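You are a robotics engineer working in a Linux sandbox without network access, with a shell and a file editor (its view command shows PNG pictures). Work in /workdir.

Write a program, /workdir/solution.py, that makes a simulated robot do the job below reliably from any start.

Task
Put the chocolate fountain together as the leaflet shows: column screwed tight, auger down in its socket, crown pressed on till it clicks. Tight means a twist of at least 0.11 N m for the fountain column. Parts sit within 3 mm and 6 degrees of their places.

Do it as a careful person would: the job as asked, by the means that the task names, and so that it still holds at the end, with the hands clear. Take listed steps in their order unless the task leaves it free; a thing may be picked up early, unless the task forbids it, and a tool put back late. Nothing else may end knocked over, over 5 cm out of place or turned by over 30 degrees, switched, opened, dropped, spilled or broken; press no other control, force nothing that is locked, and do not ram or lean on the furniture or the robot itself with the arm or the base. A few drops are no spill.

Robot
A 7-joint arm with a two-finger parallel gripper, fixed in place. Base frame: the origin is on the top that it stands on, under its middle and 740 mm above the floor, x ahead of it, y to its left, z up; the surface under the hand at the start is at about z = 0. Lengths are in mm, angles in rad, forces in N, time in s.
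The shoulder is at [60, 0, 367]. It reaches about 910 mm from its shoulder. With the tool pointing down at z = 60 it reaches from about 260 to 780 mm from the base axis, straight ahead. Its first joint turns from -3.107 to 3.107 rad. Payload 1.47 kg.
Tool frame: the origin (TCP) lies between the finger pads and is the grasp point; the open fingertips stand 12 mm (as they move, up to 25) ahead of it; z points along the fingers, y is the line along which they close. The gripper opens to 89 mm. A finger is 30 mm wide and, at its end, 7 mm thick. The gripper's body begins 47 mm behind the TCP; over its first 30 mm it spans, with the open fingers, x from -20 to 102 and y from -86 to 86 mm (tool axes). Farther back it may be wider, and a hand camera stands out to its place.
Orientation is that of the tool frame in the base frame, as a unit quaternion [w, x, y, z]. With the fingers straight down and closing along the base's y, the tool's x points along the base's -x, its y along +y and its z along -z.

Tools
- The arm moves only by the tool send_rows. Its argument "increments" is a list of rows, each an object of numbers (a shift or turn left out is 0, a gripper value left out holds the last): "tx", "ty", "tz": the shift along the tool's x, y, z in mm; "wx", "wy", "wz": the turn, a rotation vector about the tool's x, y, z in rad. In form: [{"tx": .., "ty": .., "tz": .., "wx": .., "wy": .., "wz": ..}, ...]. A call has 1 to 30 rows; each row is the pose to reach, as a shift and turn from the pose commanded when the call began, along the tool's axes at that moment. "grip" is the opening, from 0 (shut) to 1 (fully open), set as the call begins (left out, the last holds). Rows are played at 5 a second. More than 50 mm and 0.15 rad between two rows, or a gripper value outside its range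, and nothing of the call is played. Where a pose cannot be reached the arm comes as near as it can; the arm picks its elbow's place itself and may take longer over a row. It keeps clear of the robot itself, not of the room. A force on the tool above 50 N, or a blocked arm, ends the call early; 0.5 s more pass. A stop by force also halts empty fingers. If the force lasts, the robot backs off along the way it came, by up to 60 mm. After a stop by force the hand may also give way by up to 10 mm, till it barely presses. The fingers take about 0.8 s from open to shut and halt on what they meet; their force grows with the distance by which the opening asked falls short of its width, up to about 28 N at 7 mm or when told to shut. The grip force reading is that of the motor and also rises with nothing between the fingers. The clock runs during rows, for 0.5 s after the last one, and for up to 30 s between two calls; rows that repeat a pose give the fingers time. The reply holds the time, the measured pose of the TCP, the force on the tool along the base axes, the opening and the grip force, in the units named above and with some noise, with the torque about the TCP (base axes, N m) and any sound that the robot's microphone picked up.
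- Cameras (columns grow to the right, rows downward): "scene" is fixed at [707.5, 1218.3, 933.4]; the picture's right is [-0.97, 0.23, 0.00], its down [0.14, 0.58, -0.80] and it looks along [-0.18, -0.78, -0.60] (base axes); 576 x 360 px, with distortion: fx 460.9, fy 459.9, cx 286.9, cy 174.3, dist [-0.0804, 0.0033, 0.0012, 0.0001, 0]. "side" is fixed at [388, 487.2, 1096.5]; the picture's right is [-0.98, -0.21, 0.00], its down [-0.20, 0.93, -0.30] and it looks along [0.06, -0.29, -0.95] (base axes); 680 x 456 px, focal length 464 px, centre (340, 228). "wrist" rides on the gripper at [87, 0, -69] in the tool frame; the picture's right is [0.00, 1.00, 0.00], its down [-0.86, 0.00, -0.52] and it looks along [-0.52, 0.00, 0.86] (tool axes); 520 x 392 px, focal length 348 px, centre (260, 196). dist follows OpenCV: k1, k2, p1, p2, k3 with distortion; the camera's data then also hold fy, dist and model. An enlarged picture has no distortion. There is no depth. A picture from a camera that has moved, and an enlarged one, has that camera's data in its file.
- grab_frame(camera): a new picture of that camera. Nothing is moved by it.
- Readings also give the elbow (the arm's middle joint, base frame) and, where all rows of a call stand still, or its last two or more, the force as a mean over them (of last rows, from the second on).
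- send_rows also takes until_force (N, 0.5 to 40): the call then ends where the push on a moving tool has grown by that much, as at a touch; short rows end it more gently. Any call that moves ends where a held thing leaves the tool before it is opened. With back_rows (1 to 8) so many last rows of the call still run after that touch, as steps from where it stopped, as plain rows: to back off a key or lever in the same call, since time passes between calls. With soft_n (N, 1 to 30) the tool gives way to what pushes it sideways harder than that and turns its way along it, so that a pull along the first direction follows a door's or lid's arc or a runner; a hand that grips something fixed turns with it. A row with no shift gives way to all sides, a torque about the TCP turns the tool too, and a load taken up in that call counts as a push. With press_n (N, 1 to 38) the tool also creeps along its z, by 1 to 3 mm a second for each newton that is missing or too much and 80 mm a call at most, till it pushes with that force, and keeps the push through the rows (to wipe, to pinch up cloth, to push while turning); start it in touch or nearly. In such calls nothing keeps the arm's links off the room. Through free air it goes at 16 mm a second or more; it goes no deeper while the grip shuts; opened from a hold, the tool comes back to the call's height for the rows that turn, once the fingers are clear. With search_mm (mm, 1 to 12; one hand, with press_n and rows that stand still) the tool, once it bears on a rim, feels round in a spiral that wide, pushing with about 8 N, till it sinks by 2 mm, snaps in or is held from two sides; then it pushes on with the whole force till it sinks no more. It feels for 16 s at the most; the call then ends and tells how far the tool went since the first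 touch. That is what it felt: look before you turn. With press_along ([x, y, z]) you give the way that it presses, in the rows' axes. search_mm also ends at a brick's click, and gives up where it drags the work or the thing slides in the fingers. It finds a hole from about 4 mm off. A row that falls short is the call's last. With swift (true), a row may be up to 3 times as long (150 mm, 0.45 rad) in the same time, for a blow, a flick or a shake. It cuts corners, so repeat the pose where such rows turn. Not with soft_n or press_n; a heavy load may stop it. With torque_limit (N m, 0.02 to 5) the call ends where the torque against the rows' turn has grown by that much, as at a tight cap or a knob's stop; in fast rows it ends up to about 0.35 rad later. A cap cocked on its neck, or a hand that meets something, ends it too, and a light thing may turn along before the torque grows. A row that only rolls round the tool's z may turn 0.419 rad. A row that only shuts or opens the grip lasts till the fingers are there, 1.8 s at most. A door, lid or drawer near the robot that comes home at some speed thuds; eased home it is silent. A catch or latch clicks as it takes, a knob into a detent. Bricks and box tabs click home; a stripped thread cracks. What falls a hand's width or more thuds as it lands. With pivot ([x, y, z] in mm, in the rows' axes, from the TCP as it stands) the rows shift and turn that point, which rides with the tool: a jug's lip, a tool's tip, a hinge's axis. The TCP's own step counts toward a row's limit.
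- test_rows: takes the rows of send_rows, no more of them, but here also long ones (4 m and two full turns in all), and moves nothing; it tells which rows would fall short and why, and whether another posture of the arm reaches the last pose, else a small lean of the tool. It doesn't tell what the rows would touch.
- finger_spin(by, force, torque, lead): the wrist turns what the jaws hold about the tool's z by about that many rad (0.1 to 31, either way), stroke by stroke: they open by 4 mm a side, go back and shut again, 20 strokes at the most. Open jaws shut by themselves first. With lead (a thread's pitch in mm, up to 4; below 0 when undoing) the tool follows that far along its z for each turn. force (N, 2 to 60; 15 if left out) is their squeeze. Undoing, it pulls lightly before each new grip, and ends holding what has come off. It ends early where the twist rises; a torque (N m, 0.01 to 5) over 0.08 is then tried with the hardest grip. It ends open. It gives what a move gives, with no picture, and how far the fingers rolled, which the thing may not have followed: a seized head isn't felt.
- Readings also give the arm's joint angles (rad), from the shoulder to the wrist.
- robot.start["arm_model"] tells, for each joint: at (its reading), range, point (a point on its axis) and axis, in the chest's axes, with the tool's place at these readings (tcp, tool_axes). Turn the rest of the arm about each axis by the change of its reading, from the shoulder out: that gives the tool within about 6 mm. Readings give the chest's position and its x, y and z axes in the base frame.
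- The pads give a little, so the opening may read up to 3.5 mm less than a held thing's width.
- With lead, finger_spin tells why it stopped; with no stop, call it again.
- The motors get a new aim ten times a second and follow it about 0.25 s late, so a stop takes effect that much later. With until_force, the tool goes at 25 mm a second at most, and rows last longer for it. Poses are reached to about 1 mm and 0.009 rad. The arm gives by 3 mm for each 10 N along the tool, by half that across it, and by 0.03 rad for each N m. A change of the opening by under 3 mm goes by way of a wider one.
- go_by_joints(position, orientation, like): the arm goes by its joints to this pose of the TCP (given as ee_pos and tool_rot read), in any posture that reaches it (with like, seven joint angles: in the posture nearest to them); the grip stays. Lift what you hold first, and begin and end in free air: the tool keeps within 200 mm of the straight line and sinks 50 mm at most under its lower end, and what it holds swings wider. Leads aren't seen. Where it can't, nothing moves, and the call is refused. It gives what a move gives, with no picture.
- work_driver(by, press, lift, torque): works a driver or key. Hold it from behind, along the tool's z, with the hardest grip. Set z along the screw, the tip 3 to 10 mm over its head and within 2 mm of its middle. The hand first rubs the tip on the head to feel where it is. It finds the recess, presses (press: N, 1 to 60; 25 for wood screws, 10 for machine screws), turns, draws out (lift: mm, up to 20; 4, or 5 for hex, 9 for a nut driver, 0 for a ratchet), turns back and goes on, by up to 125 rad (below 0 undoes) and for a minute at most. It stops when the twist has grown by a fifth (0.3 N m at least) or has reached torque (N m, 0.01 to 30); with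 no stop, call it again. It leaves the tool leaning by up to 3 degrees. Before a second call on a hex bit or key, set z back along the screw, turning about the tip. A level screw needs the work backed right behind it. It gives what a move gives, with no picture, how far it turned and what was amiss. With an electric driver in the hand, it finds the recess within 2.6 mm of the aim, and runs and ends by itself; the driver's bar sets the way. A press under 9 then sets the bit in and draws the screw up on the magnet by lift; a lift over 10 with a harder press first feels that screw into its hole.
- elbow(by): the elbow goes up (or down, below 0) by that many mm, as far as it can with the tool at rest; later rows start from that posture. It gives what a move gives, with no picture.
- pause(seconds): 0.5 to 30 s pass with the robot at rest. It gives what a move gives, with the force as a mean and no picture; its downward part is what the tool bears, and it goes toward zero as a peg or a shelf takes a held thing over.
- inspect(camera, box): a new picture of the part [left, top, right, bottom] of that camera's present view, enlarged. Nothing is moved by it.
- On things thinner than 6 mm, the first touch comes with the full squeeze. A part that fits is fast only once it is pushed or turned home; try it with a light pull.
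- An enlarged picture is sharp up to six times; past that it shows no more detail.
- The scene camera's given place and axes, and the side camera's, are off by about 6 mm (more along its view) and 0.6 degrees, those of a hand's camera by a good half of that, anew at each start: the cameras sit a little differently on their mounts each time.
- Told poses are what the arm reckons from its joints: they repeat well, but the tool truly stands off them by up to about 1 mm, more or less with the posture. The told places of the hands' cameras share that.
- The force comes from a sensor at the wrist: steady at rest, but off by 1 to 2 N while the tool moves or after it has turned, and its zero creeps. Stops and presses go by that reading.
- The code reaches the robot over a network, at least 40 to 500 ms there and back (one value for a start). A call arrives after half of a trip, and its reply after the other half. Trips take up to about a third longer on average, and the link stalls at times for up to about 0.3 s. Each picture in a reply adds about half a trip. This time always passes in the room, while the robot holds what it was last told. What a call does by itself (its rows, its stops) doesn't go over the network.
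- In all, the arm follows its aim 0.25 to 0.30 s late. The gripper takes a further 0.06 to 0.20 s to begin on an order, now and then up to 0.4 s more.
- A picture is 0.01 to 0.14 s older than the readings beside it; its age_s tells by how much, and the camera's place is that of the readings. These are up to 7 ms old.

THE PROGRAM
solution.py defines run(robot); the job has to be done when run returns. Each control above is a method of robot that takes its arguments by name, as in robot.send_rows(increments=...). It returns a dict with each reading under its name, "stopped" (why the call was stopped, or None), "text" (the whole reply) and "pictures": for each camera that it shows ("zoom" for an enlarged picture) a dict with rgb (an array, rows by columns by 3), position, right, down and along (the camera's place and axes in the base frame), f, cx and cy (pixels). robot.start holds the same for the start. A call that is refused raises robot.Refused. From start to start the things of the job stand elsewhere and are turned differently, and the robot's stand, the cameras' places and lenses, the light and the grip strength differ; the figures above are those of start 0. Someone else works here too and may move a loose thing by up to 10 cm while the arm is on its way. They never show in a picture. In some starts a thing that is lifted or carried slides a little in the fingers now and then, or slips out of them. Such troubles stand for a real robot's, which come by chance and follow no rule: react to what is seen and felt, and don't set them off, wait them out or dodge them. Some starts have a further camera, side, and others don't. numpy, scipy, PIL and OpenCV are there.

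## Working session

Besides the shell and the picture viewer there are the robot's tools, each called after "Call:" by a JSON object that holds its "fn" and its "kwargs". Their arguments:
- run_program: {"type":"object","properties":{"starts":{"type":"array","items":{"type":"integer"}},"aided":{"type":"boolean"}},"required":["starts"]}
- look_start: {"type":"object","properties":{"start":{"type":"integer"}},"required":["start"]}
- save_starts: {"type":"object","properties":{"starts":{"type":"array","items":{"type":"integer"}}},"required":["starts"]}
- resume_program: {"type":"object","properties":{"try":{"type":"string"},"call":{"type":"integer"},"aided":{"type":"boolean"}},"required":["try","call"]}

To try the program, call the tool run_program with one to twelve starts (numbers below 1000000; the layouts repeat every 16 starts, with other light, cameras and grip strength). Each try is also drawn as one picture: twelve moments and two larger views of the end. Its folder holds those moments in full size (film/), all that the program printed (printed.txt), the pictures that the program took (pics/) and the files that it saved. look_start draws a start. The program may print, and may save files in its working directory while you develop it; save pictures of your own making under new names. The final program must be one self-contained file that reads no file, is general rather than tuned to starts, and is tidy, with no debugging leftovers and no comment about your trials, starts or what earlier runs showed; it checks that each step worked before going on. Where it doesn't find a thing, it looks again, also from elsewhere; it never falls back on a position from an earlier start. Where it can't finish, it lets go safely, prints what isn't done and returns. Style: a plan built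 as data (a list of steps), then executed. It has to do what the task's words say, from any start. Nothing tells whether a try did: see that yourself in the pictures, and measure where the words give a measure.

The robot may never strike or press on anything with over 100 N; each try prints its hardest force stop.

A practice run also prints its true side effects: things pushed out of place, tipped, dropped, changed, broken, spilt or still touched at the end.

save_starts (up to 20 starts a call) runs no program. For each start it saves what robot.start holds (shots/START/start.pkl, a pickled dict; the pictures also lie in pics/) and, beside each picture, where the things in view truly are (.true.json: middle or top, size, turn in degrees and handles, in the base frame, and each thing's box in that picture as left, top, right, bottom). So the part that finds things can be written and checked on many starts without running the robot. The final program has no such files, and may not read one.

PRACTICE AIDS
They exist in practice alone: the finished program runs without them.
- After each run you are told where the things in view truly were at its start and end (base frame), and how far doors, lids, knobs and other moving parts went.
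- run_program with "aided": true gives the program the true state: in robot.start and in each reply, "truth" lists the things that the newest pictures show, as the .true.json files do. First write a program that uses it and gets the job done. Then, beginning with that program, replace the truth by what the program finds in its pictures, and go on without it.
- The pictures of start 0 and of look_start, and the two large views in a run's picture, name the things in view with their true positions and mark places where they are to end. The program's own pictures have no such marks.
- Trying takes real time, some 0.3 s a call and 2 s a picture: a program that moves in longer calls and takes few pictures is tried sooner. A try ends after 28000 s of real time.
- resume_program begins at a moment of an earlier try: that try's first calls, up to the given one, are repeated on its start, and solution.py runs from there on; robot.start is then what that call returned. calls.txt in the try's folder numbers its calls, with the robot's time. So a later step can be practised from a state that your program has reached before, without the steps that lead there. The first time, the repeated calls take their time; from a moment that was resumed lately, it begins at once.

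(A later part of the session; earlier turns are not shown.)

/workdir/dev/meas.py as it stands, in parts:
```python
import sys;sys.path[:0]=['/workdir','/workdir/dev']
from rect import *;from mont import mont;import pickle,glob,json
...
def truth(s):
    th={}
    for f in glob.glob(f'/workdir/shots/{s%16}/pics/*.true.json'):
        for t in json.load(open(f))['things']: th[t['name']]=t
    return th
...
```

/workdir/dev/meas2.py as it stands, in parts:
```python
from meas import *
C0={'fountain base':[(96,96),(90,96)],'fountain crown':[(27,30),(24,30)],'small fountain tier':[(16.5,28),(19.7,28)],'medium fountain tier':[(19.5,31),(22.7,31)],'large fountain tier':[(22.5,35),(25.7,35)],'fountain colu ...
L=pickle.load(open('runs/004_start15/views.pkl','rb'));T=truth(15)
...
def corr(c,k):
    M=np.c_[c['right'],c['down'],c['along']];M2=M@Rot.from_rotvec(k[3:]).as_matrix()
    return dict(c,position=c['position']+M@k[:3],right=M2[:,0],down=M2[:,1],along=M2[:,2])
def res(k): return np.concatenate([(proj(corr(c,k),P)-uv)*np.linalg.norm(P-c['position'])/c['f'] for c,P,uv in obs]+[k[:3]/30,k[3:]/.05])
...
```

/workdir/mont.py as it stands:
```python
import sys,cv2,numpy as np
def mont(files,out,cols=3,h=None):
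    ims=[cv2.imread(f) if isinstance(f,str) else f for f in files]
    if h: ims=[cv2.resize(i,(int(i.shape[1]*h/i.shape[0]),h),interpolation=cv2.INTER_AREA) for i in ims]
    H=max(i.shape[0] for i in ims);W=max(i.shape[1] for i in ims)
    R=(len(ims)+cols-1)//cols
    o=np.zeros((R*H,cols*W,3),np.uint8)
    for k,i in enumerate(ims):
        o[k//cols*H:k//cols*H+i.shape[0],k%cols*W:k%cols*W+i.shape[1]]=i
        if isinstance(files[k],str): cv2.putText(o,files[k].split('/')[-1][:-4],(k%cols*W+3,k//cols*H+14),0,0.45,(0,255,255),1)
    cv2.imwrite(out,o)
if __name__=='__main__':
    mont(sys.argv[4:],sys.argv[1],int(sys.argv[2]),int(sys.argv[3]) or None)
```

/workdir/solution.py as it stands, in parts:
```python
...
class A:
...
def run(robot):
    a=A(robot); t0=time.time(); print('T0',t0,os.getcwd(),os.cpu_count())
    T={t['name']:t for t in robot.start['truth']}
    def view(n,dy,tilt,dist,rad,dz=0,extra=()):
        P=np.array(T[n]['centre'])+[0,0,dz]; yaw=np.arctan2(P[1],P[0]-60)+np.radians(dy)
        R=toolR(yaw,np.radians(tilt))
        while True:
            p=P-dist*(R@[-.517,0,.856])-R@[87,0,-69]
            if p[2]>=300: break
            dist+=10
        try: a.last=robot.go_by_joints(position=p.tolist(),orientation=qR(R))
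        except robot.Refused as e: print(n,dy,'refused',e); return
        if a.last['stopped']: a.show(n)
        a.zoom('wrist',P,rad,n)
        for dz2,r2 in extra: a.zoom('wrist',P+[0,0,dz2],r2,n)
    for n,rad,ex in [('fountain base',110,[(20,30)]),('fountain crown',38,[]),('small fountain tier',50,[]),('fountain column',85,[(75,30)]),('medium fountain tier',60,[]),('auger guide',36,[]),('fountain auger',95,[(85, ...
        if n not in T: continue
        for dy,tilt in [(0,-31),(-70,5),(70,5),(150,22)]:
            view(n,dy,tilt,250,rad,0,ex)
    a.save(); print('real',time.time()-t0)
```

View /workdir/v/a.png

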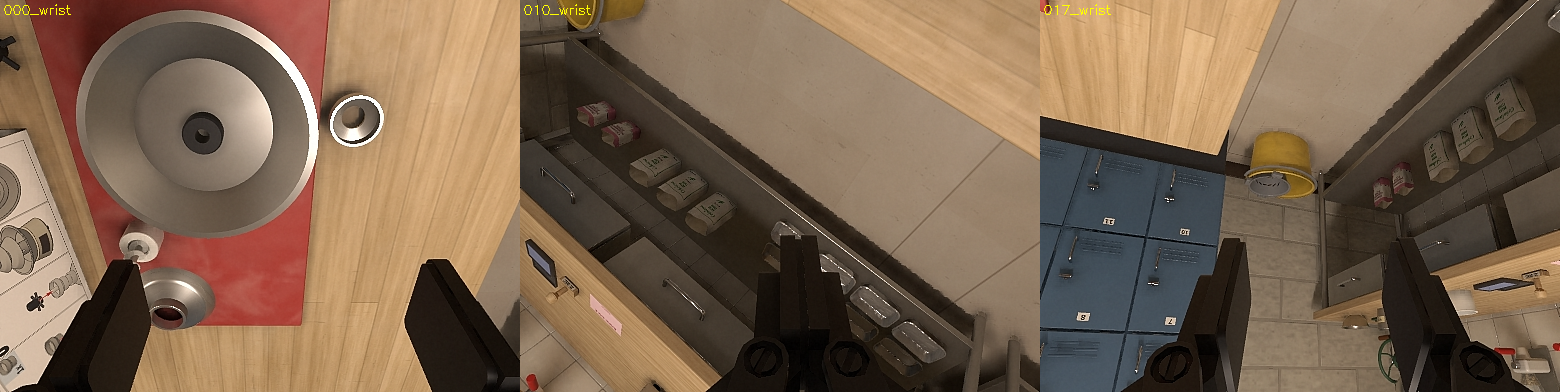

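```bash
cd /workdir; mkdir -p src; cat > src/00_head.py <<'E'
"""Puts the chocolate fountain together in the leaflet's order.

The parts are found by matching the edges of their shapes to the hand camera's pictures.
The job is the list PLAN at the end of the file. Lengths are in mm, angles in rad unless
named as degrees, and a pose is a 4 x 4 matrix in the robot's base frame.
"""
from collections import namedtuple
from itertools import product

import cv2
import numpy as np
from numpy.lib.stride_tricks import sliding_window_view
from numpy.linalg import inv, norm
from scipy.optimize import least_squares
from scipy.spatial.transform import Rotation

X, Y, Z = np.eye(3)


class Trouble(Exception):
    """A step did not go as meant."""


# ---------------------------------------------------------------- geometry

def unit(v):
    return v / (norm(v, axis=-1, keepdims=True) + 1e-12)


def pose(shift=(0, 0, 0), turn=(0, 0, 0)):
    T = np.eye(4)
    T[:3, :3] = cv2.Rodrigues(np.array(turn, float))[0]
    T[:3, 3] = shift
    return T


def frame(origin, z, x=None):
    """The pose at origin with that z axis, and its x axis as near to x as may be."""
    z = unit(np.asarray(z, float))
    if x is None:
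        x = X if abs(z[0]) < 0.9 else Y
    y = unit(np.cross(z, x))
    T = np.eye(4)
    T[:3] = np.c_[np.cross(y, z), y, z, origin]
    return T


def carry(T, points):
    return np.asarray(points, float) @ T[:3, :3].T + T[:3, 3]


def local(T, points):
    return (np.asarray(points, float) - T[:3, 3]) @ T[:3, :3]


def on_axis(T, height):
    return T[:3, 3] + height * T[:3, 2]


def shifted(T, shift):
    return pose(shift) @ T


def turned(T, turn, about):
    return pose(about, turn) @ pose(-np.asarray(about)) @ T


def turn_of(T):
    return Rotation.from_matrix(T[..., :3, :3]).as_rotvec()


def heading(angle):
    return np.array([np.cos(angle), np.sin(angle), 0.0])


def degrees_between(a, b):
    return float(np.degrees(np.arccos(np.clip(unit(a) @ unit(b), -1, 1))))


def corners(xs, ys, zs):
    return np.array(list(product(xs, ys, zs)), float)


def around(count):
    return np.arange(count) * 2 * np.pi / count


E
cat > src/10_shapes.py <<'E'
# ---------------------------------------------------------------- the parts' shapes

class Shape:
    """A body of revolution about z.

    profile: corners (radius, height, weight) of its section, counterclockwise; the weight
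    tells how clearly the corner shows as a ring. lines: further straight edges.
    """

    def __init__(self, profile, lines=(), spin_period=0.0, envelope=None):
        profile = np.array(profile, float)
        self.rings = profile[profile[:, 2] > 0]
        self.start, self.end = profile[:, :2], np.roll(profile[:, :2], -1, axis=0)
        self.normal = unit((self.end - self.start)[:, ::-1] * [1, -1])
        self.lines = np.array(lines, float).reshape(-1, 2, 3)
        self.spin_period = spin_period
        self.envelope = self.start if envelope is None else np.array(envelope, float)
        self.radius, self.height = self.envelope.max(axis=0)
        self.reach = np.hypot(self.radius, self.height / 2)
        solid = np.ones((int(self.height) + 241, int(self.radius) + 121), np.uint8)
        cv2.fillPoly(solid, [np.round(self.envelope + [0, 120]).astype(np.int32)], 0)
        self.field = cv2.distanceTransform(solid, cv2.DIST_L2, cv2.DIST_MASK_PRECISE)

    def middle(self, T):
        return on_axis(T, self.height / 2)

    def distance(self, T, points):
        """How far the points are from the body at pose T, up to about 120 mm."""
        p = local(T, points)
        rows = np.clip(p[..., 2] + 120.5, 0, self.field.shape[0] - 1).astype(int)
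        columns = np.minimum(np.hypot(p[..., 0], p[..., 1]) + 0.5, self.field.shape[1] - 1).astype(int)
        return self.field[rows, columns]

    def hides(self, points, eye):
        """Which points the body hides from the eye, all in the body's own frame."""
        d = unit(eye - points)
        nr, nh = self.normal.T
        a, b, e = ((m[:, :2] * n[:, :2]).sum(1)[:, None] for m, n in ((d, d), (points, d), (points, points)))
        u = (self.normal * self.start).sum(1) - nh * points[:, 2:]
        v = nh * d[:, 2:]
        disc = nr ** 2 * (b * b - a * e) + 2 * b * u * v + a * u * u + e * v * v
        root = np.abs(nr) * np.sqrt(np.maximum(disc, 0))
        low, high = np.minimum(self.start, self.end) - 0.01, np.maximum(self.start, self.end) + 0.01
        far = norm(eye - points, axis=1)[:, None]
        hidden = np.zeros(len(points), bool)
        for sign in (1, -1):
            t = (sign * root - nr ** 2 * b - u * v) / (nr ** 2 * a - v * v + 1e-12)
            r, h = np.sqrt(np.abs(a * t * t + 2 * b * t + e)), points[:, 2:] + t * d[:, 2:]
            hidden |= ((disc >= 0) & (t > 0.4) & (t < far) & (r > low[:, 0]) & (r < high[:, 0])
                       & (h > low[:, 1]) & (h < high[:, 1])).any(1)
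        return hidden

    def edges(self, eye, step):
        """Points, tangents and weights of the edges that the eye sees, in the body's frame."""
        points, tangents, weights = [], [], []
        for r, h, weight in self.rings:
            angle = around(max(8, int(2 * np.pi * r / step)))
            c, s = np.cos(angle), np.sin(angle)
            points.append(np.stack([r * c, r * s, h + 0 * c], 1))
            tangents.append(np.stack([-s, c, 0 * c], 1))
            weights.append(weight + 0 * c)
        lines = list(self.lines)
        away, bearing = np.hypot(eye[0], eye[1]) + 1e-9, np.arctan2(eye[1], eye[0])
        for (r0, h0), (r1, h1), (nr, nh) in zip(self.start, self.end, self.normal):
            cosine = (r0 - nh * (eye[2] - h0) / nr) / away if nr > 0.1 else 2
            if abs(cosine) < 1 and h1 - h0 > 2:
                for side in (1, -1):
                    out = heading(bearing + side * np.arccos(cosine))
                    lines.append((r0 * out + h0 * Z, r1 * out + h1 * Z))
        for a, b in lines:
            length = norm(b - a)
            count = max(1, int(length / step))
            points.append(a + (np.arange(count)[:, None] + 0.5) / count * (b - a))
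            tangents.append(np.repeat([(b - a) / length], count, 0))
            weights.append(np.ones(count))
        points, tangents, weights = map(np.concatenate, (points, tangents, weights))
        seen = ~self.hides(points, eye)
        return points[seen], tangents[seen], weights[seen]


def tier_shape(rim, knee, bore, height):
    neck = height - 13
    return Shape([(rim - 0.2, 0.2, 1), (*knee, 0), (bore + 4, neck, 0.6), (bore + 4, height - 0.9, 0.3),
                  (bore + 3.1, height, 0.8), (bore, height, 1), (bore, neck, 0), (bore + 0.9, neck - 2.5, 0.7),
                  (knee[0] - 1, knee[1] - 2.5, 0), (rim - 3, 0, 0.5)])


def spokes(inner, outer, half_width, height):
    outline = [((inner, -half_width), (outer, -half_width)), ((inner, half_width), (outer, half_width)),
               ((outer, -half_width), (outer, half_width))]
    return [carry(pose(turn=angle * Z), [(*a, height), (*b, height)]) for angle in around(6) for a, b in outline]


def helix(radius, low, high, pitch):
    points = [radius * heading(2 * np.pi * h / pitch) + h * Z for h in np.arange(low, high, pitch / 24)]
    return list(zip(points, points[1:]))


SHAPES = {
    'base': Shape([(0, 3, 0), (74, 3, 0), (66, 55, 0), (62, 60, 0), (97.5, 93.5, 0), (97.5, 96, 1), (90.5, 96, 1),
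                   (61.7, 66, 1), (17.8, 66, 1), (17.8, 76.6, 1), (16.3, 78, 1), (6.6, 78, 1), (6.6, 66, 0),
                   (0, 66, 0)]),
    'column': Shape([(25, 0, 0.7), (25, 63, 0.8), (22, 63, 0.6), (22, 95, 0.8), (19, 95, 0.6), (19, 127, 0.8),
                     (16, 127, 0.6), (16, 165, 1.5), (13.4, 165, 0.5), (12.4, 164, 1.5), (12.4, 14, 0),
                     (18.4, 14, 0), (18.4, 1.5, 1), (19.9, 0, 1)]),
    'auger': Shape([(0, 0, 0), (4.5, 0, 0), (4.5, 167.5, 0), (6, 169.5, 0.5), (6, 197, 0.5), (3.7, 200, 1),
                    (0, 200, 0)],
                   envelope=[(0, 0), (6, 0), (11, 15), (11, 166), (6, 169), (6, 200), (0, 200)]),
    'holder': Shape([(23.5, 0, 0.7), (23.5, 28, 1), (21.5, 30, 0), (12.5, 30, 0.5), (12.5, 0, 0)]),
    'large tier': tier_shape(64, (49, 14), 22.4, 35),
    'medium tier': tier_shape(52, (40, 11.5), 19.4, 31),
    'small tier': tier_shape(41, (31, 10), 16.4, 28),
    'crown': Shape([(20.7, 0, 0.5), (20.7, 14, 0), (27, 20, 0.5), (27, 30, 1), (24, 30, 1), (24, 21, 0.8),
                    (12.4, 15.6, 1), (12.4, 12.4, 0.4), (16.2, 12, 0), (16.2, 1, 0.5), (17.2, 0, 0.5)]),
    'guide': Shape([(12, 0, 0.3), (12, 7, 0), (12.4, 7, 0), (12.4, 29, 0.7), (10.5, 31, 0), (0.9, 31, 0.5),
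                    (0.9, 26, 0), (6.6, 26, 0), (6.6, 0, 0.5)],
                   lines=spokes(12.5, 28, 3, 9.5), spin_period=np.pi / 3,
                   envelope=[(0, 0), (12, 0), (12, 7), (28, 7), (28, 11), (12.4, 11), (12.4, 31), (0, 31)]),
}


E
cat > src/20_vision.py <<'E'
# ---------------------------------------------------------------- seeing

Sight = namedtuple('Sight', 'score pose')


class View:
    """A picture, the pose of its camera, and what is known to stand in the way."""

    def __init__(self, rgb, camera, f, centre):
        self.rgb, self.camera, self.f, self.centre = rgb, camera, f, np.array(centre, float)
        self.size = np.array(rgb.shape[1::-1])
        self.free = np.ones(rgb.shape[:2], np.uint8)
        self._gradient = self._responses = None

    @classmethod
    def of(cls, picture, mount=np.eye(4)):
        camera = np.eye(4)
        camera[:3] = np.c_[picture['right'], picture['down'], picture['along'], picture['position']]
        rgb, f, centre = np.asarray(picture['rgb']), picture['f'], (picture['cx'] - 0.5, picture['cy'] - 0.5)
        if np.any(picture.get('dist', 0)):
            lens, ideal = (np.array([[f, 0, centre[0]], [0, fy, centre[1]], [0, 0, 1]])
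                           for fy in (picture.get('fy', f), f))
            rgb = cv2.undistort(rgb, lens, np.array(picture['dist'], float), None, ideal)
        return cls(rgb, camera @ mount, f, centre)

    @property
    def eye(self):
        return self.camera[:3, 3]

    def project(self, points):
        p = local(self.camera, points)
        return self.centre + self.f * p[..., :2] / np.maximum(p[..., 2:], 1.0)

    def ray(self, pixels):
        xy = (np.asarray(pixels, float) - self.centre) / self.f
        return xy @ self.camera[:3, :2].T + self.camera[:3, 2]

    def at_height(self, pixels, z):
        ray = self.ray(pixels)
        return self.eye + ray * (z - self.eye[2]) / np.minimum(ray[..., 2:], -1e-3)

    def pixel_size(self, point):
        return max(local(self.camera, point)[2], 20.0) / self.f

    def cover(self, points):
        """Marks the convex body with these corners as standing before the camera."""
        cv2.fillConvexPoly(self.free, cv2.convexHull(np.clip(self.project(points), -3e4, 3e4).astype(np.int32)), 0)

    def shows(self, pixels):
        inside = np.all((pixels > 2) & (pixels < self.size - 3), axis=-1)
        index = np.clip(pixels + 0.5, 0, self.size - 1).astype(int)
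        return inside & (self.free[index[..., 1], index[..., 0]] > 0)

    def reduced(self, factor):
        """The same view with pixels a whole number of times as large."""
        factor = max(1, int(round(factor)))
        if factor == 1:
            return self
        w, h = self.size // factor
        small = View(cv2.resize(self.rgb[:h * factor, :w * factor], (w, h), interpolation=cv2.INTER_AREA),
                     self.camera, self.f / factor, (self.centre + 0.5) / factor - 0.5)
        small.free = self.free[:h * factor:factor, :w * factor:factor].copy()
        return small

    def gradient(self):
        """The colours' slopes along columns and rows, in units of a faint edge."""
        if self._gradient is None:
            image = cv2.GaussianBlur(np.log(self.rgb.astype(np.float32) + 25), (0, 0), 0.9)
            gx, gy = cv2.Sobel(image, cv2.CV_32F, 1, 0) / 8, cv2.Sobel(image, cv2.CV_32F, 0, 1) / 8
            faint = 0.008 + 3 * float(np.percentile(norm(gx[::3, ::3], axis=2), 30))
            self._gradient = gx / faint, gy / faint
        return self._gradient

    def responses(self):
        """For eight directions of an edge, how clearly one runs through each pixel."""
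        if self._responses is None:
            gx, gy = self.gradient()
            xx, xy, yy = (gx * gx).sum(2), (gx * gy).sum(2), (gy * gy).sum(2)
            across = np.array([np.sqrt(np.abs(np.sin(a) ** 2 * xx - np.sin(2 * a) * xy + np.cos(a) ** 2 * yy))
                               for a in around(8) / 2], np.float32)
            clear = np.maximum(across - 1.5 * np.roll(across, 4, axis=0), 0)
            clear /= clear + 1 + 0.5 * cv2.dilate(across.max(0), np.ones((5, 5), np.uint8))
            self._responses = 2 * (clear - cv2.GaussianBlur(clear.mean(0), (0, 0), 4)) * self.free
        return self._responses

    def outline(self, shape, T, step, others=()):
        """The shape's visible edge points, their pixels, directions in the picture, and weights."""
        points, tangents, weights = shape.edges(local(T, self.eye), step)
        world = carry(T, points)
        seen = np.ones(len(points), bool)
        sight_line = unit(shape.middle(T) - self.eye)
        for other, place in others:
            if norm(np.cross(other.middle(place) - self.eye, sight_line)) < other.reach + shape.reach:
                seen &= ~other.hides(local(place, world), local(place, self.eye))
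        pixels = self.project(world)
        along = unit(self.project(carry(T, points + 0.1 * tangents)) - pixels)
        return points[seen], pixels[seen], along[seen], weights[seen]

    def slide(self, shape, T, span, others=()):
        """How well the outline matches at each shift of up to span pixels."""
        step = max(3 * self.pixel_size(shape.middle(T)), shape.reach / 14)
        _, pixels, along, weights = self.outline(shape, T, step, others)
        total = weights.sum() + 8
        near = np.all((pixels > -span) & (pixels < self.size - 1 + span), axis=1)
        if not near.any():
            return np.zeros((2 * span + 1,) * 2, np.float32)
        index = np.round(pixels[near]).astype(int)
        low, high = index.min(0) - span, index.max(0) + span + 1
        before, after = np.maximum(-low, 0), np.maximum(high - self.size, 0)
        patch = np.pad(self.responses()[:, max(low[1], 0):high[1], max(low[0], 0):high[0]],
                       ((0, 0), (before[1], after[1]), (before[0], after[0])))
        direction = np.round(np.arctan2(along[near, 1], along[near, 0]) * 8 / np.pi).astype(int) % 8
        index -= low + span
        windows = sliding_window_view(patch, (2 * span + 1,) * 2, axis=(1, 2))[direction, index[:, 1], index[:, 0]]
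        return np.einsum('n,nij->ij', (weights[near] / total).astype(np.float32), windows)

    def edges_near(self, pixels, normals, span):
        """Offsets and strengths of the four clearest edges along each normal."""
        offsets = np.arange(-span - 1, span + 2)
        grid = (pixels[:, None] + offsets[:, None] * normals[:, None]).astype(np.float32)
        gx, gy = (cv2.remap(g, grid, None, cv2.INTER_CUBIC) for g in self.gradient())
        nx, ny = normals[:, None, :1], normals[:, None, 1:]
        across, lengthwise = norm(gx * nx + gy * ny, axis=2), norm(gx * ny - gy * nx, axis=2)
        left, mid, right = across[:, :-2], across[:, 1:-1], across[:, 2:]
        clear = np.maximum(mid - 2 * lengthwise[:, 1:-1] - 0.3, 0) * ((mid >= left) & (mid > right))
        exact = offsets[1:-1] + np.clip(0.5 * (right - left) / (2 * mid - left - right + 1e-9), -0.5, 0.5)
        best = np.argsort(-clear, axis=1)[:, :4]
        clear = np.take_along_axis(clear, best, 1)
        return np.take_along_axis(exact, best, 1), clear / (clear + 0.6)


class Trace:
    """The edges of one view that lie near a shape's outline."""

    def __init__(self, view, shape, T, span_mm, others=()):
        self.view, self.scale = view, view.pixel_size(shape.middle(T))
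        step = max(2 * self.scale, shape.reach / 50)
        points, pixels, along, weights = view.outline(shape, T, step, others)
        shown = view.shows(pixels)
        self.points, self.pixels, self.weights = points[shown], pixels[shown], weights[shown]
        self.normals = along[shown, ::-1] * [1, -1]
        self.offsets = self.strengths = np.zeros((0, 4))
        if shown.any():
            self.offsets, self.strengths = view.edges_near(self.pixels, self.normals, int(span_mm / self.scale) + 2)

    def misses(self, world, blur):
        """For each point, how many pixels off its edge lies and how surely it has one."""
        moved = ((self.view.project(world) - self.pixels) * self.normals).sum(1)
        miss = self.offsets - moved[:, None]
        pull = self.strengths * np.exp(-0.5 * (miss / max(blur / self.scale, 0.7)) ** 2)
        total = pull.sum(1)
        return (pull * miss).sum(1) / (total + 1e-9), self.weights * total / (total + 0.25), pull.max(1, initial=0)

    def support(self, T):
        return self.weights @ self.misses(carry(T, self.points), 0.3)[2]


def refine(views, shape, T, others=(), blur=1.5, slack=(30, 30, 30, 0.5, 0.5, 0.5), expected=None):
    """Draws the pose T onto the pictures' edges.

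    slack: how far the shape's middle may shift from the expected pose, and the shape turn,
    along the base axes. The score is the share of the outline that the pictures bear out.
    """
    expected = T if expected is None else expected
    stiffness = np.diag(1 / np.square(slack))
    traces = []
    for blur in [b for b in (blur, blur / 2, blur / 4) if b > 0.3] + [0.2]:
        traces = [Trace(view, shape, T, 2.5 * blur, others) for view in views]
        for _ in range(5):
            middle = shape.middle(T)
            A = stiffness.copy()
            b = stiffness @ np.r_[shape.middle(expected) - middle, turn_of(expected @ inv(T))]
            for trace in traces:
                world = carry(T, trace.points)
                miss, weight, _ = trace.misses(world, blur)
                p = local(trace.view.camera, world)
                slope = np.c_[trace.normals, -(trace.normals * p[:, :2]).sum(1) / p[:, 2]] * trace.view.f / p[:, 2:]
                slope = slope @ trace.view.camera[:3, :3].T
                J = np.c_[slope, np.cross(world - middle, slope)]
                weight = weight * 40 / (trace.weights.sum() + 40) / max(blur / trace.scale, 0.5) ** 2
                A += J.T @ (J * weight[:, None])
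                b += J.T @ (weight * miss)
            change = np.linalg.solve(A, b)
            T = shifted(turned(T, change[3:], middle), change[:3])
    return Sight(sum(t.support(T) for t in traces) / (sum(t.weights.sum() for t in traces) + 15), T)


def match(view, shape, guesses, span_mm, others=(), level=True, keep=4, **how):
    """The best fit that begins at one of the guessed poses, shifted by up to span_mm.

    level: the shift keeps the height, else the distance from the camera.
    """
    scale = view.pixel_size(shape.middle(guesses[0]))
    coarse = view.reduced(np.clip(shape.reach / 55, 0.6, 1.3) / scale)
    span = int(span_mm / coarse.pixel_size(shape.middle(guesses[0]))) + 1
    found = []
    for T in guesses:
        _, score, _, at = cv2.minMaxLoc(coarse.slide(shape, T, span, others))
        middle = shape.middle(T)
        pixel = coarse.project(middle) + at - span
        spot = (coarse.at_height(pixel, middle[2]) if level
                else coarse.eye + coarse.ray(pixel) * local(coarse.camera, middle)[2])
        found.append(Sight(score, shifted(T, spot - middle)))
    found.sort(key=lambda sight: -sight.score)
    return max((refine([view], shape, T, others, **how) for _, T in found[:keep]), key=lambda sight: sight.score)


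E
cat > dev/lib.py <<'E'
import sys,glob,pickle,json,time,os
os.environ['OPENBLAS_NUM_THREADS']='1'
sys.path[:0]=['/workdir','/workdir/dev']
for _f in sorted(glob.glob('/workdir/src/[0-8]*.py')): exec(compile(open(_f).read(),_f,'exec'))
from mont import mont
np.set_printoptions(suppress=True,linewidth=170,precision=2)
NAMES={'fountain base':'base','fountain column':'column','fountain auger':'auger','large fountain tier':'large tier','medium fountain tier':'medium tier','small fountain tier':'small tier','fountain crown':'crown','auger guide':'guide','red work board':'board','chocolate fountain leaflet':'leaflet'}
def truth(s):
    th={}
    for f in glob.glob(f'/workdir/shots/{s%16}/pics/*.true.json'):
        for t in json.load(open(f))['things']: th[NAMES[t['name']]]=t
    return th
def true_board(s):
    T=truth(s)
    if 'board' in T: t=T['board'];return pose(np.r_[t['centre'][:2],0],np.radians(t['yaw'])*Z)
    t=T['auger'];return pose(np.r_[t['centre'][:2],0],np.radians(t['yaw'])*Z)@pose([165,-75,0])
def draw(view,items,txt='',step=None):
    im=(255*(view.rgb[...,::-1]/255.)**0.75).astype(np.uint8).copy()
    im[view.free==0,0]=np.minimum(im[view.free==0,0].astype(int)+50,255)
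    for sh,T in items:
        px=view.outline(sh,T,step or 5*view.pixel_size(sh.middle(T)))[1]
        for p in px: cv2.circle(im,tuple(int(x) for x in np.clip(np.round(p*16),-1e5,1e5)),14,(0,255,0),-1,cv2.LINE_AA,4)
    cv2.putText(im,txt,(3,18),0,0.6,(0,255,255),2)
    return im
E
cat > dev/t1.py <<'E'
from lib import *
allfits=[]
for run,s in (('004_start15',15),('004_start2',2)):
    L=pickle.load(open(f'/workdir/runs/{run}/views.pkl','rb'));Tr=truth(s);fits=[];ims=[]
    for i,c in enumerate(L):
        n=NAMES[c['tag']];v=View.of(c);sh=SHAPES[n];t=Tr[n];mid=np.array(t['centre'])
        if n=='auger':continue
        if t['tilt']>45: axes=[heading(a)*.996-.087*Z for a in around(36)]
        else: axes=[Z]+[heading(a)*np.sin(k)+Z*np.cos(k) for k,m in ((.15,6),(.3,10),(.48,12)) for a in around(m) if t['tilt']>0]
        G=[frame(mid-a*sh.height/2,a)@pose(turn=Z*sp) for a in axes for sp in (np.arange(0,sh.spin_period,.13) if sh.spin_period else [0])]
        t0=time.time();r=match(v,sh,G,14)
        fits.append((n,v,r,c));ims.append(draw(v,[(sh,r.pose)],f'{i} {r.score:.2f}'))
        print(i,n[:5],round(r.score,2),round(degrees_between(r.pose[:3,2],Z),1),f'{time.time()-t0:.2f}s',end=' | ')
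    print();allfits.append(fits)
    if s==15: mont([ims[i] for i in (6,7,11,15,22,29,33)]+ims[10:11],'/workdir/v/a.png',4)
    for mode in ('cam','tool'):
        def told(v,c):
            if mode=='cam':return v.camera
            T=np.eye(4);T[:3,:3]=c['R'];T[:3,3]=c['p'];return T@frame([86.7,0,-69.4],[-.517,0,.856],Y)
        F=[f for f in fits if f[2].score>.4]
        def res(k,show=False):
            M=pose(k[:3],k[3:]);out=[]
            for n in SHAPES:
                P=[(carry(told(v,c)@M@inv(v.camera),on_axis(r.pose,SHAPES[n].height*.85)),v) for m,v,r,c in F if m==n]
                if not P: continue
                W=[np.eye(3)-.85*np.outer(unit(p-v.eye),unit(p-v.eye)) for p,v in P]
                mean=np.linalg.solve(sum(w@w for w in W),sum(w@w@p for w,(p,v) in zip(W,P)))
                out+=[w@(p-mean) for w,(p,v) in zip(W,P)]
                if show: print('  ',n,mean-Tr[n]['centre']-Z*SHAPES[n].height*.35,'depth',np.array([(p-mean)@unit(p-v.eye) for p,v in P]))
            return np.concatenate(out)
        r=least_squares(res,np.zeros(6),loss='soft_l1',f_scale=.5,x_scale=[1,1,1,.003,.003,.003],diff_step=None,jac=lambda k:np.array([(res(k+d)-res(k-d))/2e-4 for d in np.eye(6)*1e-4]).T);print(mode,r.x[:3],r.x[3:]*1000,'rms',r.fun.std().round(2),np.median(abs(r.fun)).round(2));res(r.x,mode=='cam')
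E
python3 dev/t1.py
```

```text
0 base 0.89 0.1 0.04s | 1 base 0.82 0.6 0.03s | 2 base 0.65 0.1 0.04s | 3 base 0.83 0.3 0.04s | 4 base 0.73 0.2 0.04s | 5 base 0.75 0.2 0.04s | 6 base 0.61 0.3 0.04s | 7 base 0.8 0.3 0.04s | 8 crown 0.91 0.2 0.05s | 9 crown 0.21 1.5 0.05s | 10 crown 0.73 0.4 0.05s | 11 crown 0.66 0.2 0.05s | 12 small 0.82 0.3 0.04s | 13 small 0.84 0.1 0.04s | 14 small 0.82 0.2 0.04s | 15 small 0.83 0.4 0.04s | 16 colum 0.7 0.2 0.03s | 17 colum 0.8 0.1 0.03s | 18 colum 0.14 0.5 0.03s | 19 colum 0.88 0.1 0.04s | 20 colum 0.11 0.4 0.03s | 21 colum 0.76 0.1 0.04s | 22 colum 0.74 0.6 0.03s | 23 colum 0.88 0.1 0.04s | 24 mediu 0.79 0.3 0.04s | 25 mediu 0.84 0.2 0.04s | 26 mediu 0.78 0.1 0.04s | 27 mediu 0.8 0.4 0.04s | 28 guide 0.81 0.6 0.08s | 29 guide 0.63 1.4 0.08s | 34 large 0.78 0.2 0.03s | 35 large 0.74 0.1 0.04s | Traceback (most recent call last):
  File "/workdir/dev/t1.py", line 15, in <module>
    if s==15: mont([ims[i] for i in (6,7,11,15,22,29,33)]+ims[10:11],'/workdir/v/a.png',4)
                    ~~~^^^
IndexError: list index out of range
```

View /workdir/v/a.png

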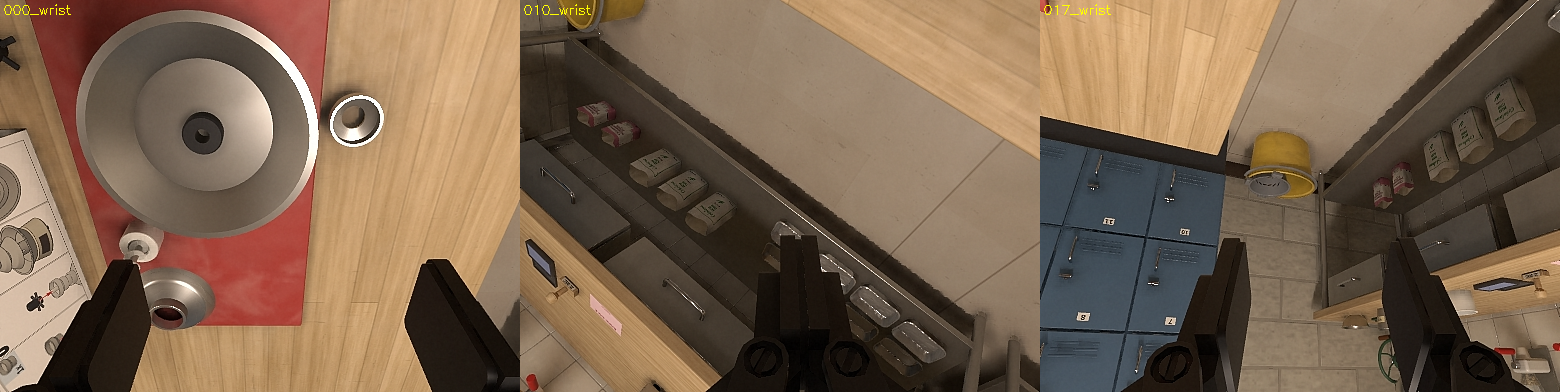

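```bash
cd /workdir; sed -i 's/(6,7,11,15,22,29,33)\]+ims\[10:11\]/(6,18,20,11,15,22,29,31)]/; s/^        print(i,n/        if s==2: print(i,n/' dev/t1.py; python3 dev/t1.py
```

```text
cam [-6.82 -0.63  1.13] [ -4.89  -0.05 -11.65] rms 0.4 0.2
   base [ 0.26 -0.31 -0.15] depth [ 1.43  0.05  2.17 -1.02  2.01  1.15  2.75  1.33]
   column [ 0.31 -0.28 -1.39] depth [-1.44 -2.05 -5.68 -4.74 -2.93 -6.01]
   large tier [ 0.43 -0.11 -0.82] depth [ 1.71 -1.09]
   medium tier [ 0.04  0.14 -0.32] depth [ 1.91  0.72 -1.46  0.94]
   small tier [0.14 0.1  0.03] depth [-0.19  0.5  -2.09 -0.91]
   crown [-0.03 -0.48 -0.08] depth [  4.05   1.47 -10.98]
   guide [ 0.08 -0.55 -1.29] depth [ 9.61 10.69]
tool [-5.16  1.38  1.58] [ 1.51 -4.54 -1.52] rms 0.39 0.19
0 base 0.49 1.8 0.05s | 1 base 0.77 1.3 0.04s | 2 base 0.52 0.1 0.04s | 3 base 0.68 0.2 0.04s | 4 base 0.69 0.0 0.04s | 5 base 0.8 0.2 0.04s | 6 base 0.58 0.1 0.04s | 7 base 0.69 0.2 0.04s | 8 crown 0.7 28.0 0.16s | 9 crown 0.67 28.1 0.15s | 10 small 0.76 0.1 0.03s | 11 small 0.23 0.5 0.04s | 12 colum 0.16 101.1 0.09s | 13 colum 0.12 92.0 0.09s | 14 colum 0.28 96.3 0.10s | 15 colum 0.45 94.3 0.09s | 16 colum 0.23 94.9 0.10s | 17 colum 0.66 93.8 0.09s | 18 colum 0.57 94.6 0.10s | 19 colum 0.15 104.6 0.09s | 20 mediu 0.42 3.7 0.10s | 21 mediu 0.73 4.3 0.10s | 22 guide 0.81 0.2 0.08s | 23 guide 0.64 0.4 0.08s | 32 large 0.64 0.2 0.03s | 33 large 0.68 0.2 0.03s | 34 large 0.68 0.1 0.03s | 
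cam [-0.25 -3.62 -1.32] [-6.31 -3.7   2.51] rms 0.28 0.12
   base [-0.45  1.35 -0.  ] depth [-0.3  -2.42 -1.37 -2.33 -0.76 -2.49 -0.59 -0.29]
   column [-41.44 -37.54 -61.51] depth [1.9  3.54 2.93]
   large tier [-1.06  0.87  0.1 ] depth [ 0.15 -3.79 -0.58]
   medium tier [-0.15  0.67  0.67] depth [ 2.42 -6.67]
   small tier [-1.2   0.62  1.14] depth [0.]
   crown [-4.1  -2.65 -0.77] depth [0.7  0.43]
   guide [-0.24  0.83 -1.9 ] depth [3.82 5.71]
tool [ 0.03 -2.77 -0.55] [-2.91 -3.98 -5.04] rms 0.33 0.14
```

View /workdir/v/a.png

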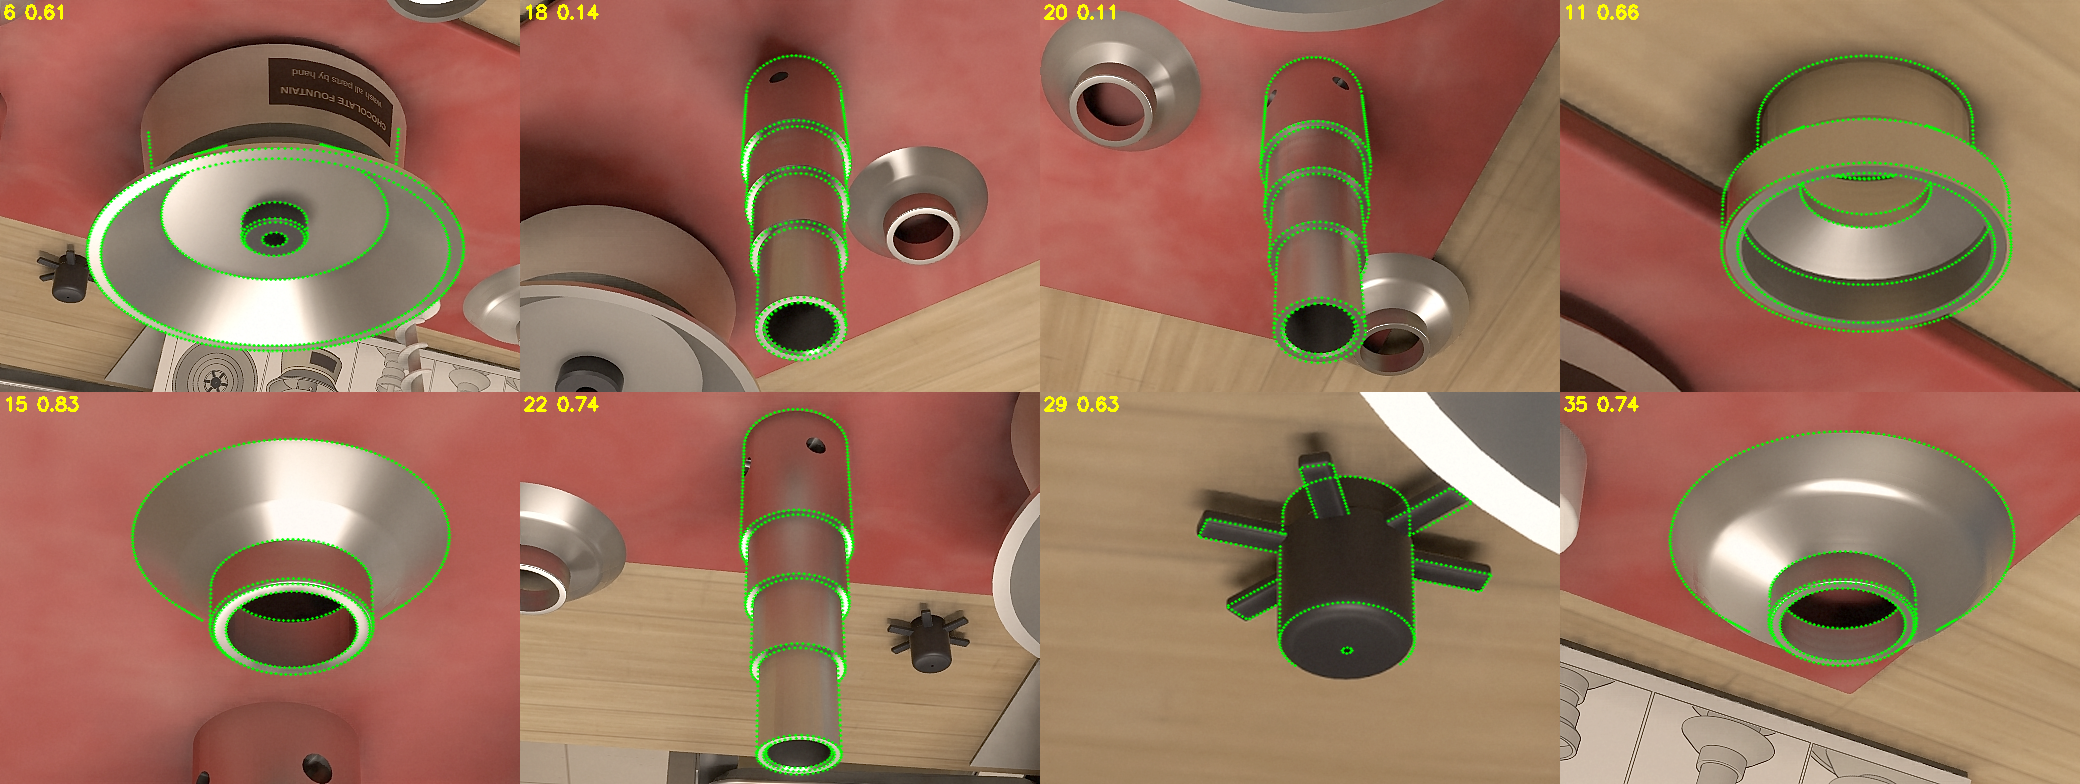

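```bash
cd /workdir; cat > dev/t2.py <<'E'
from lib import *
ims=[]
for run,s,ids in (('004_start15',15,(18,20)),('004_start2',2,(11,0))):
    L=pickle.load(open(f'/workdir/runs/{run}/views.pkl','rb'));Tr=truth(s)
    for i in ids:
        c=L[i];n=NAMES[c['tag']];v=View.of(c);sh=SHAPES[n];t=Tr[n];mid=np.array(t['centre'])
        r=match(v,sh,[pose(mid-Z*sh.height/2)],14);print(i,round(r.score,2),r.pose[:3,3],r.pose[:3,2])
        im=draw(v,[(sh,r.pose)],step=4);ims.append(im)
        for k in range(3):
            r=refine([v],sh,r.pose);print('   ',round(r.score,2),r.pose[:3,3],r.pose[:3,2])
        R=v.reduced(2).responses().max(0);ims.append(cv2.resize(np.dstack([np.clip(R*200,0,255).astype(np.uint8)]*3),(520,392)))
mont(ims,'/workdir/v/a.png',4)
E
python3 dev/t2.py
```

```text
18 0.14 [ 325.4  -335.65    5.76] [0.   0.01 1.  ]
    0.65 [ 323.68 -338.22   10.55] [-0. -0.  1.]
    0.53 [ 323.78 -338.15   10.37] [-0.   -0.01  1.  ]
    0.77 [ 322.92 -339.43   12.69] [-0.   -0.01  1.  ]
20 0.11 [ 332.31 -346.87    9.97] [0.01 0.   1.  ]
    0.15 [ 330.24 -347.39    8.36] [0.01 0.   1.  ]
    0.47 [ 334.45 -346.06   12.53] [0.01 0.   1.  ]
    0.21 [ 330.17 -348.17    7.97] [0.01 0.01 1.  ]
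11 0.23 [ 672.26 -224.43    9.34] [ 0.01 -0.01  1.  ]
    0.23 [ 672.73 -224.88    8.92] [ 0.01 -0.01  1.  ]
    0.18 [ 674.67 -227.31    6.65] [ 0.01 -0.01  1.  ]
    0.21 [ 673.81 -226.16    7.72] [ 0.01 -0.01  1.  ]
0 0.49 [ 512.74 -121.75    9.01] [0.01 0.03 1.  ]
    0.06 [ 517.32 -115.94  -12.19] [-0.05 -0.05  1.  ]
    0.28 [ 515.35 -116.81  -13.39] [-0.03 -0.04  1.  ]
    0.28 [ 513.24 -117.81  -11.08] [ 0.   -0.03  1.  ]
```

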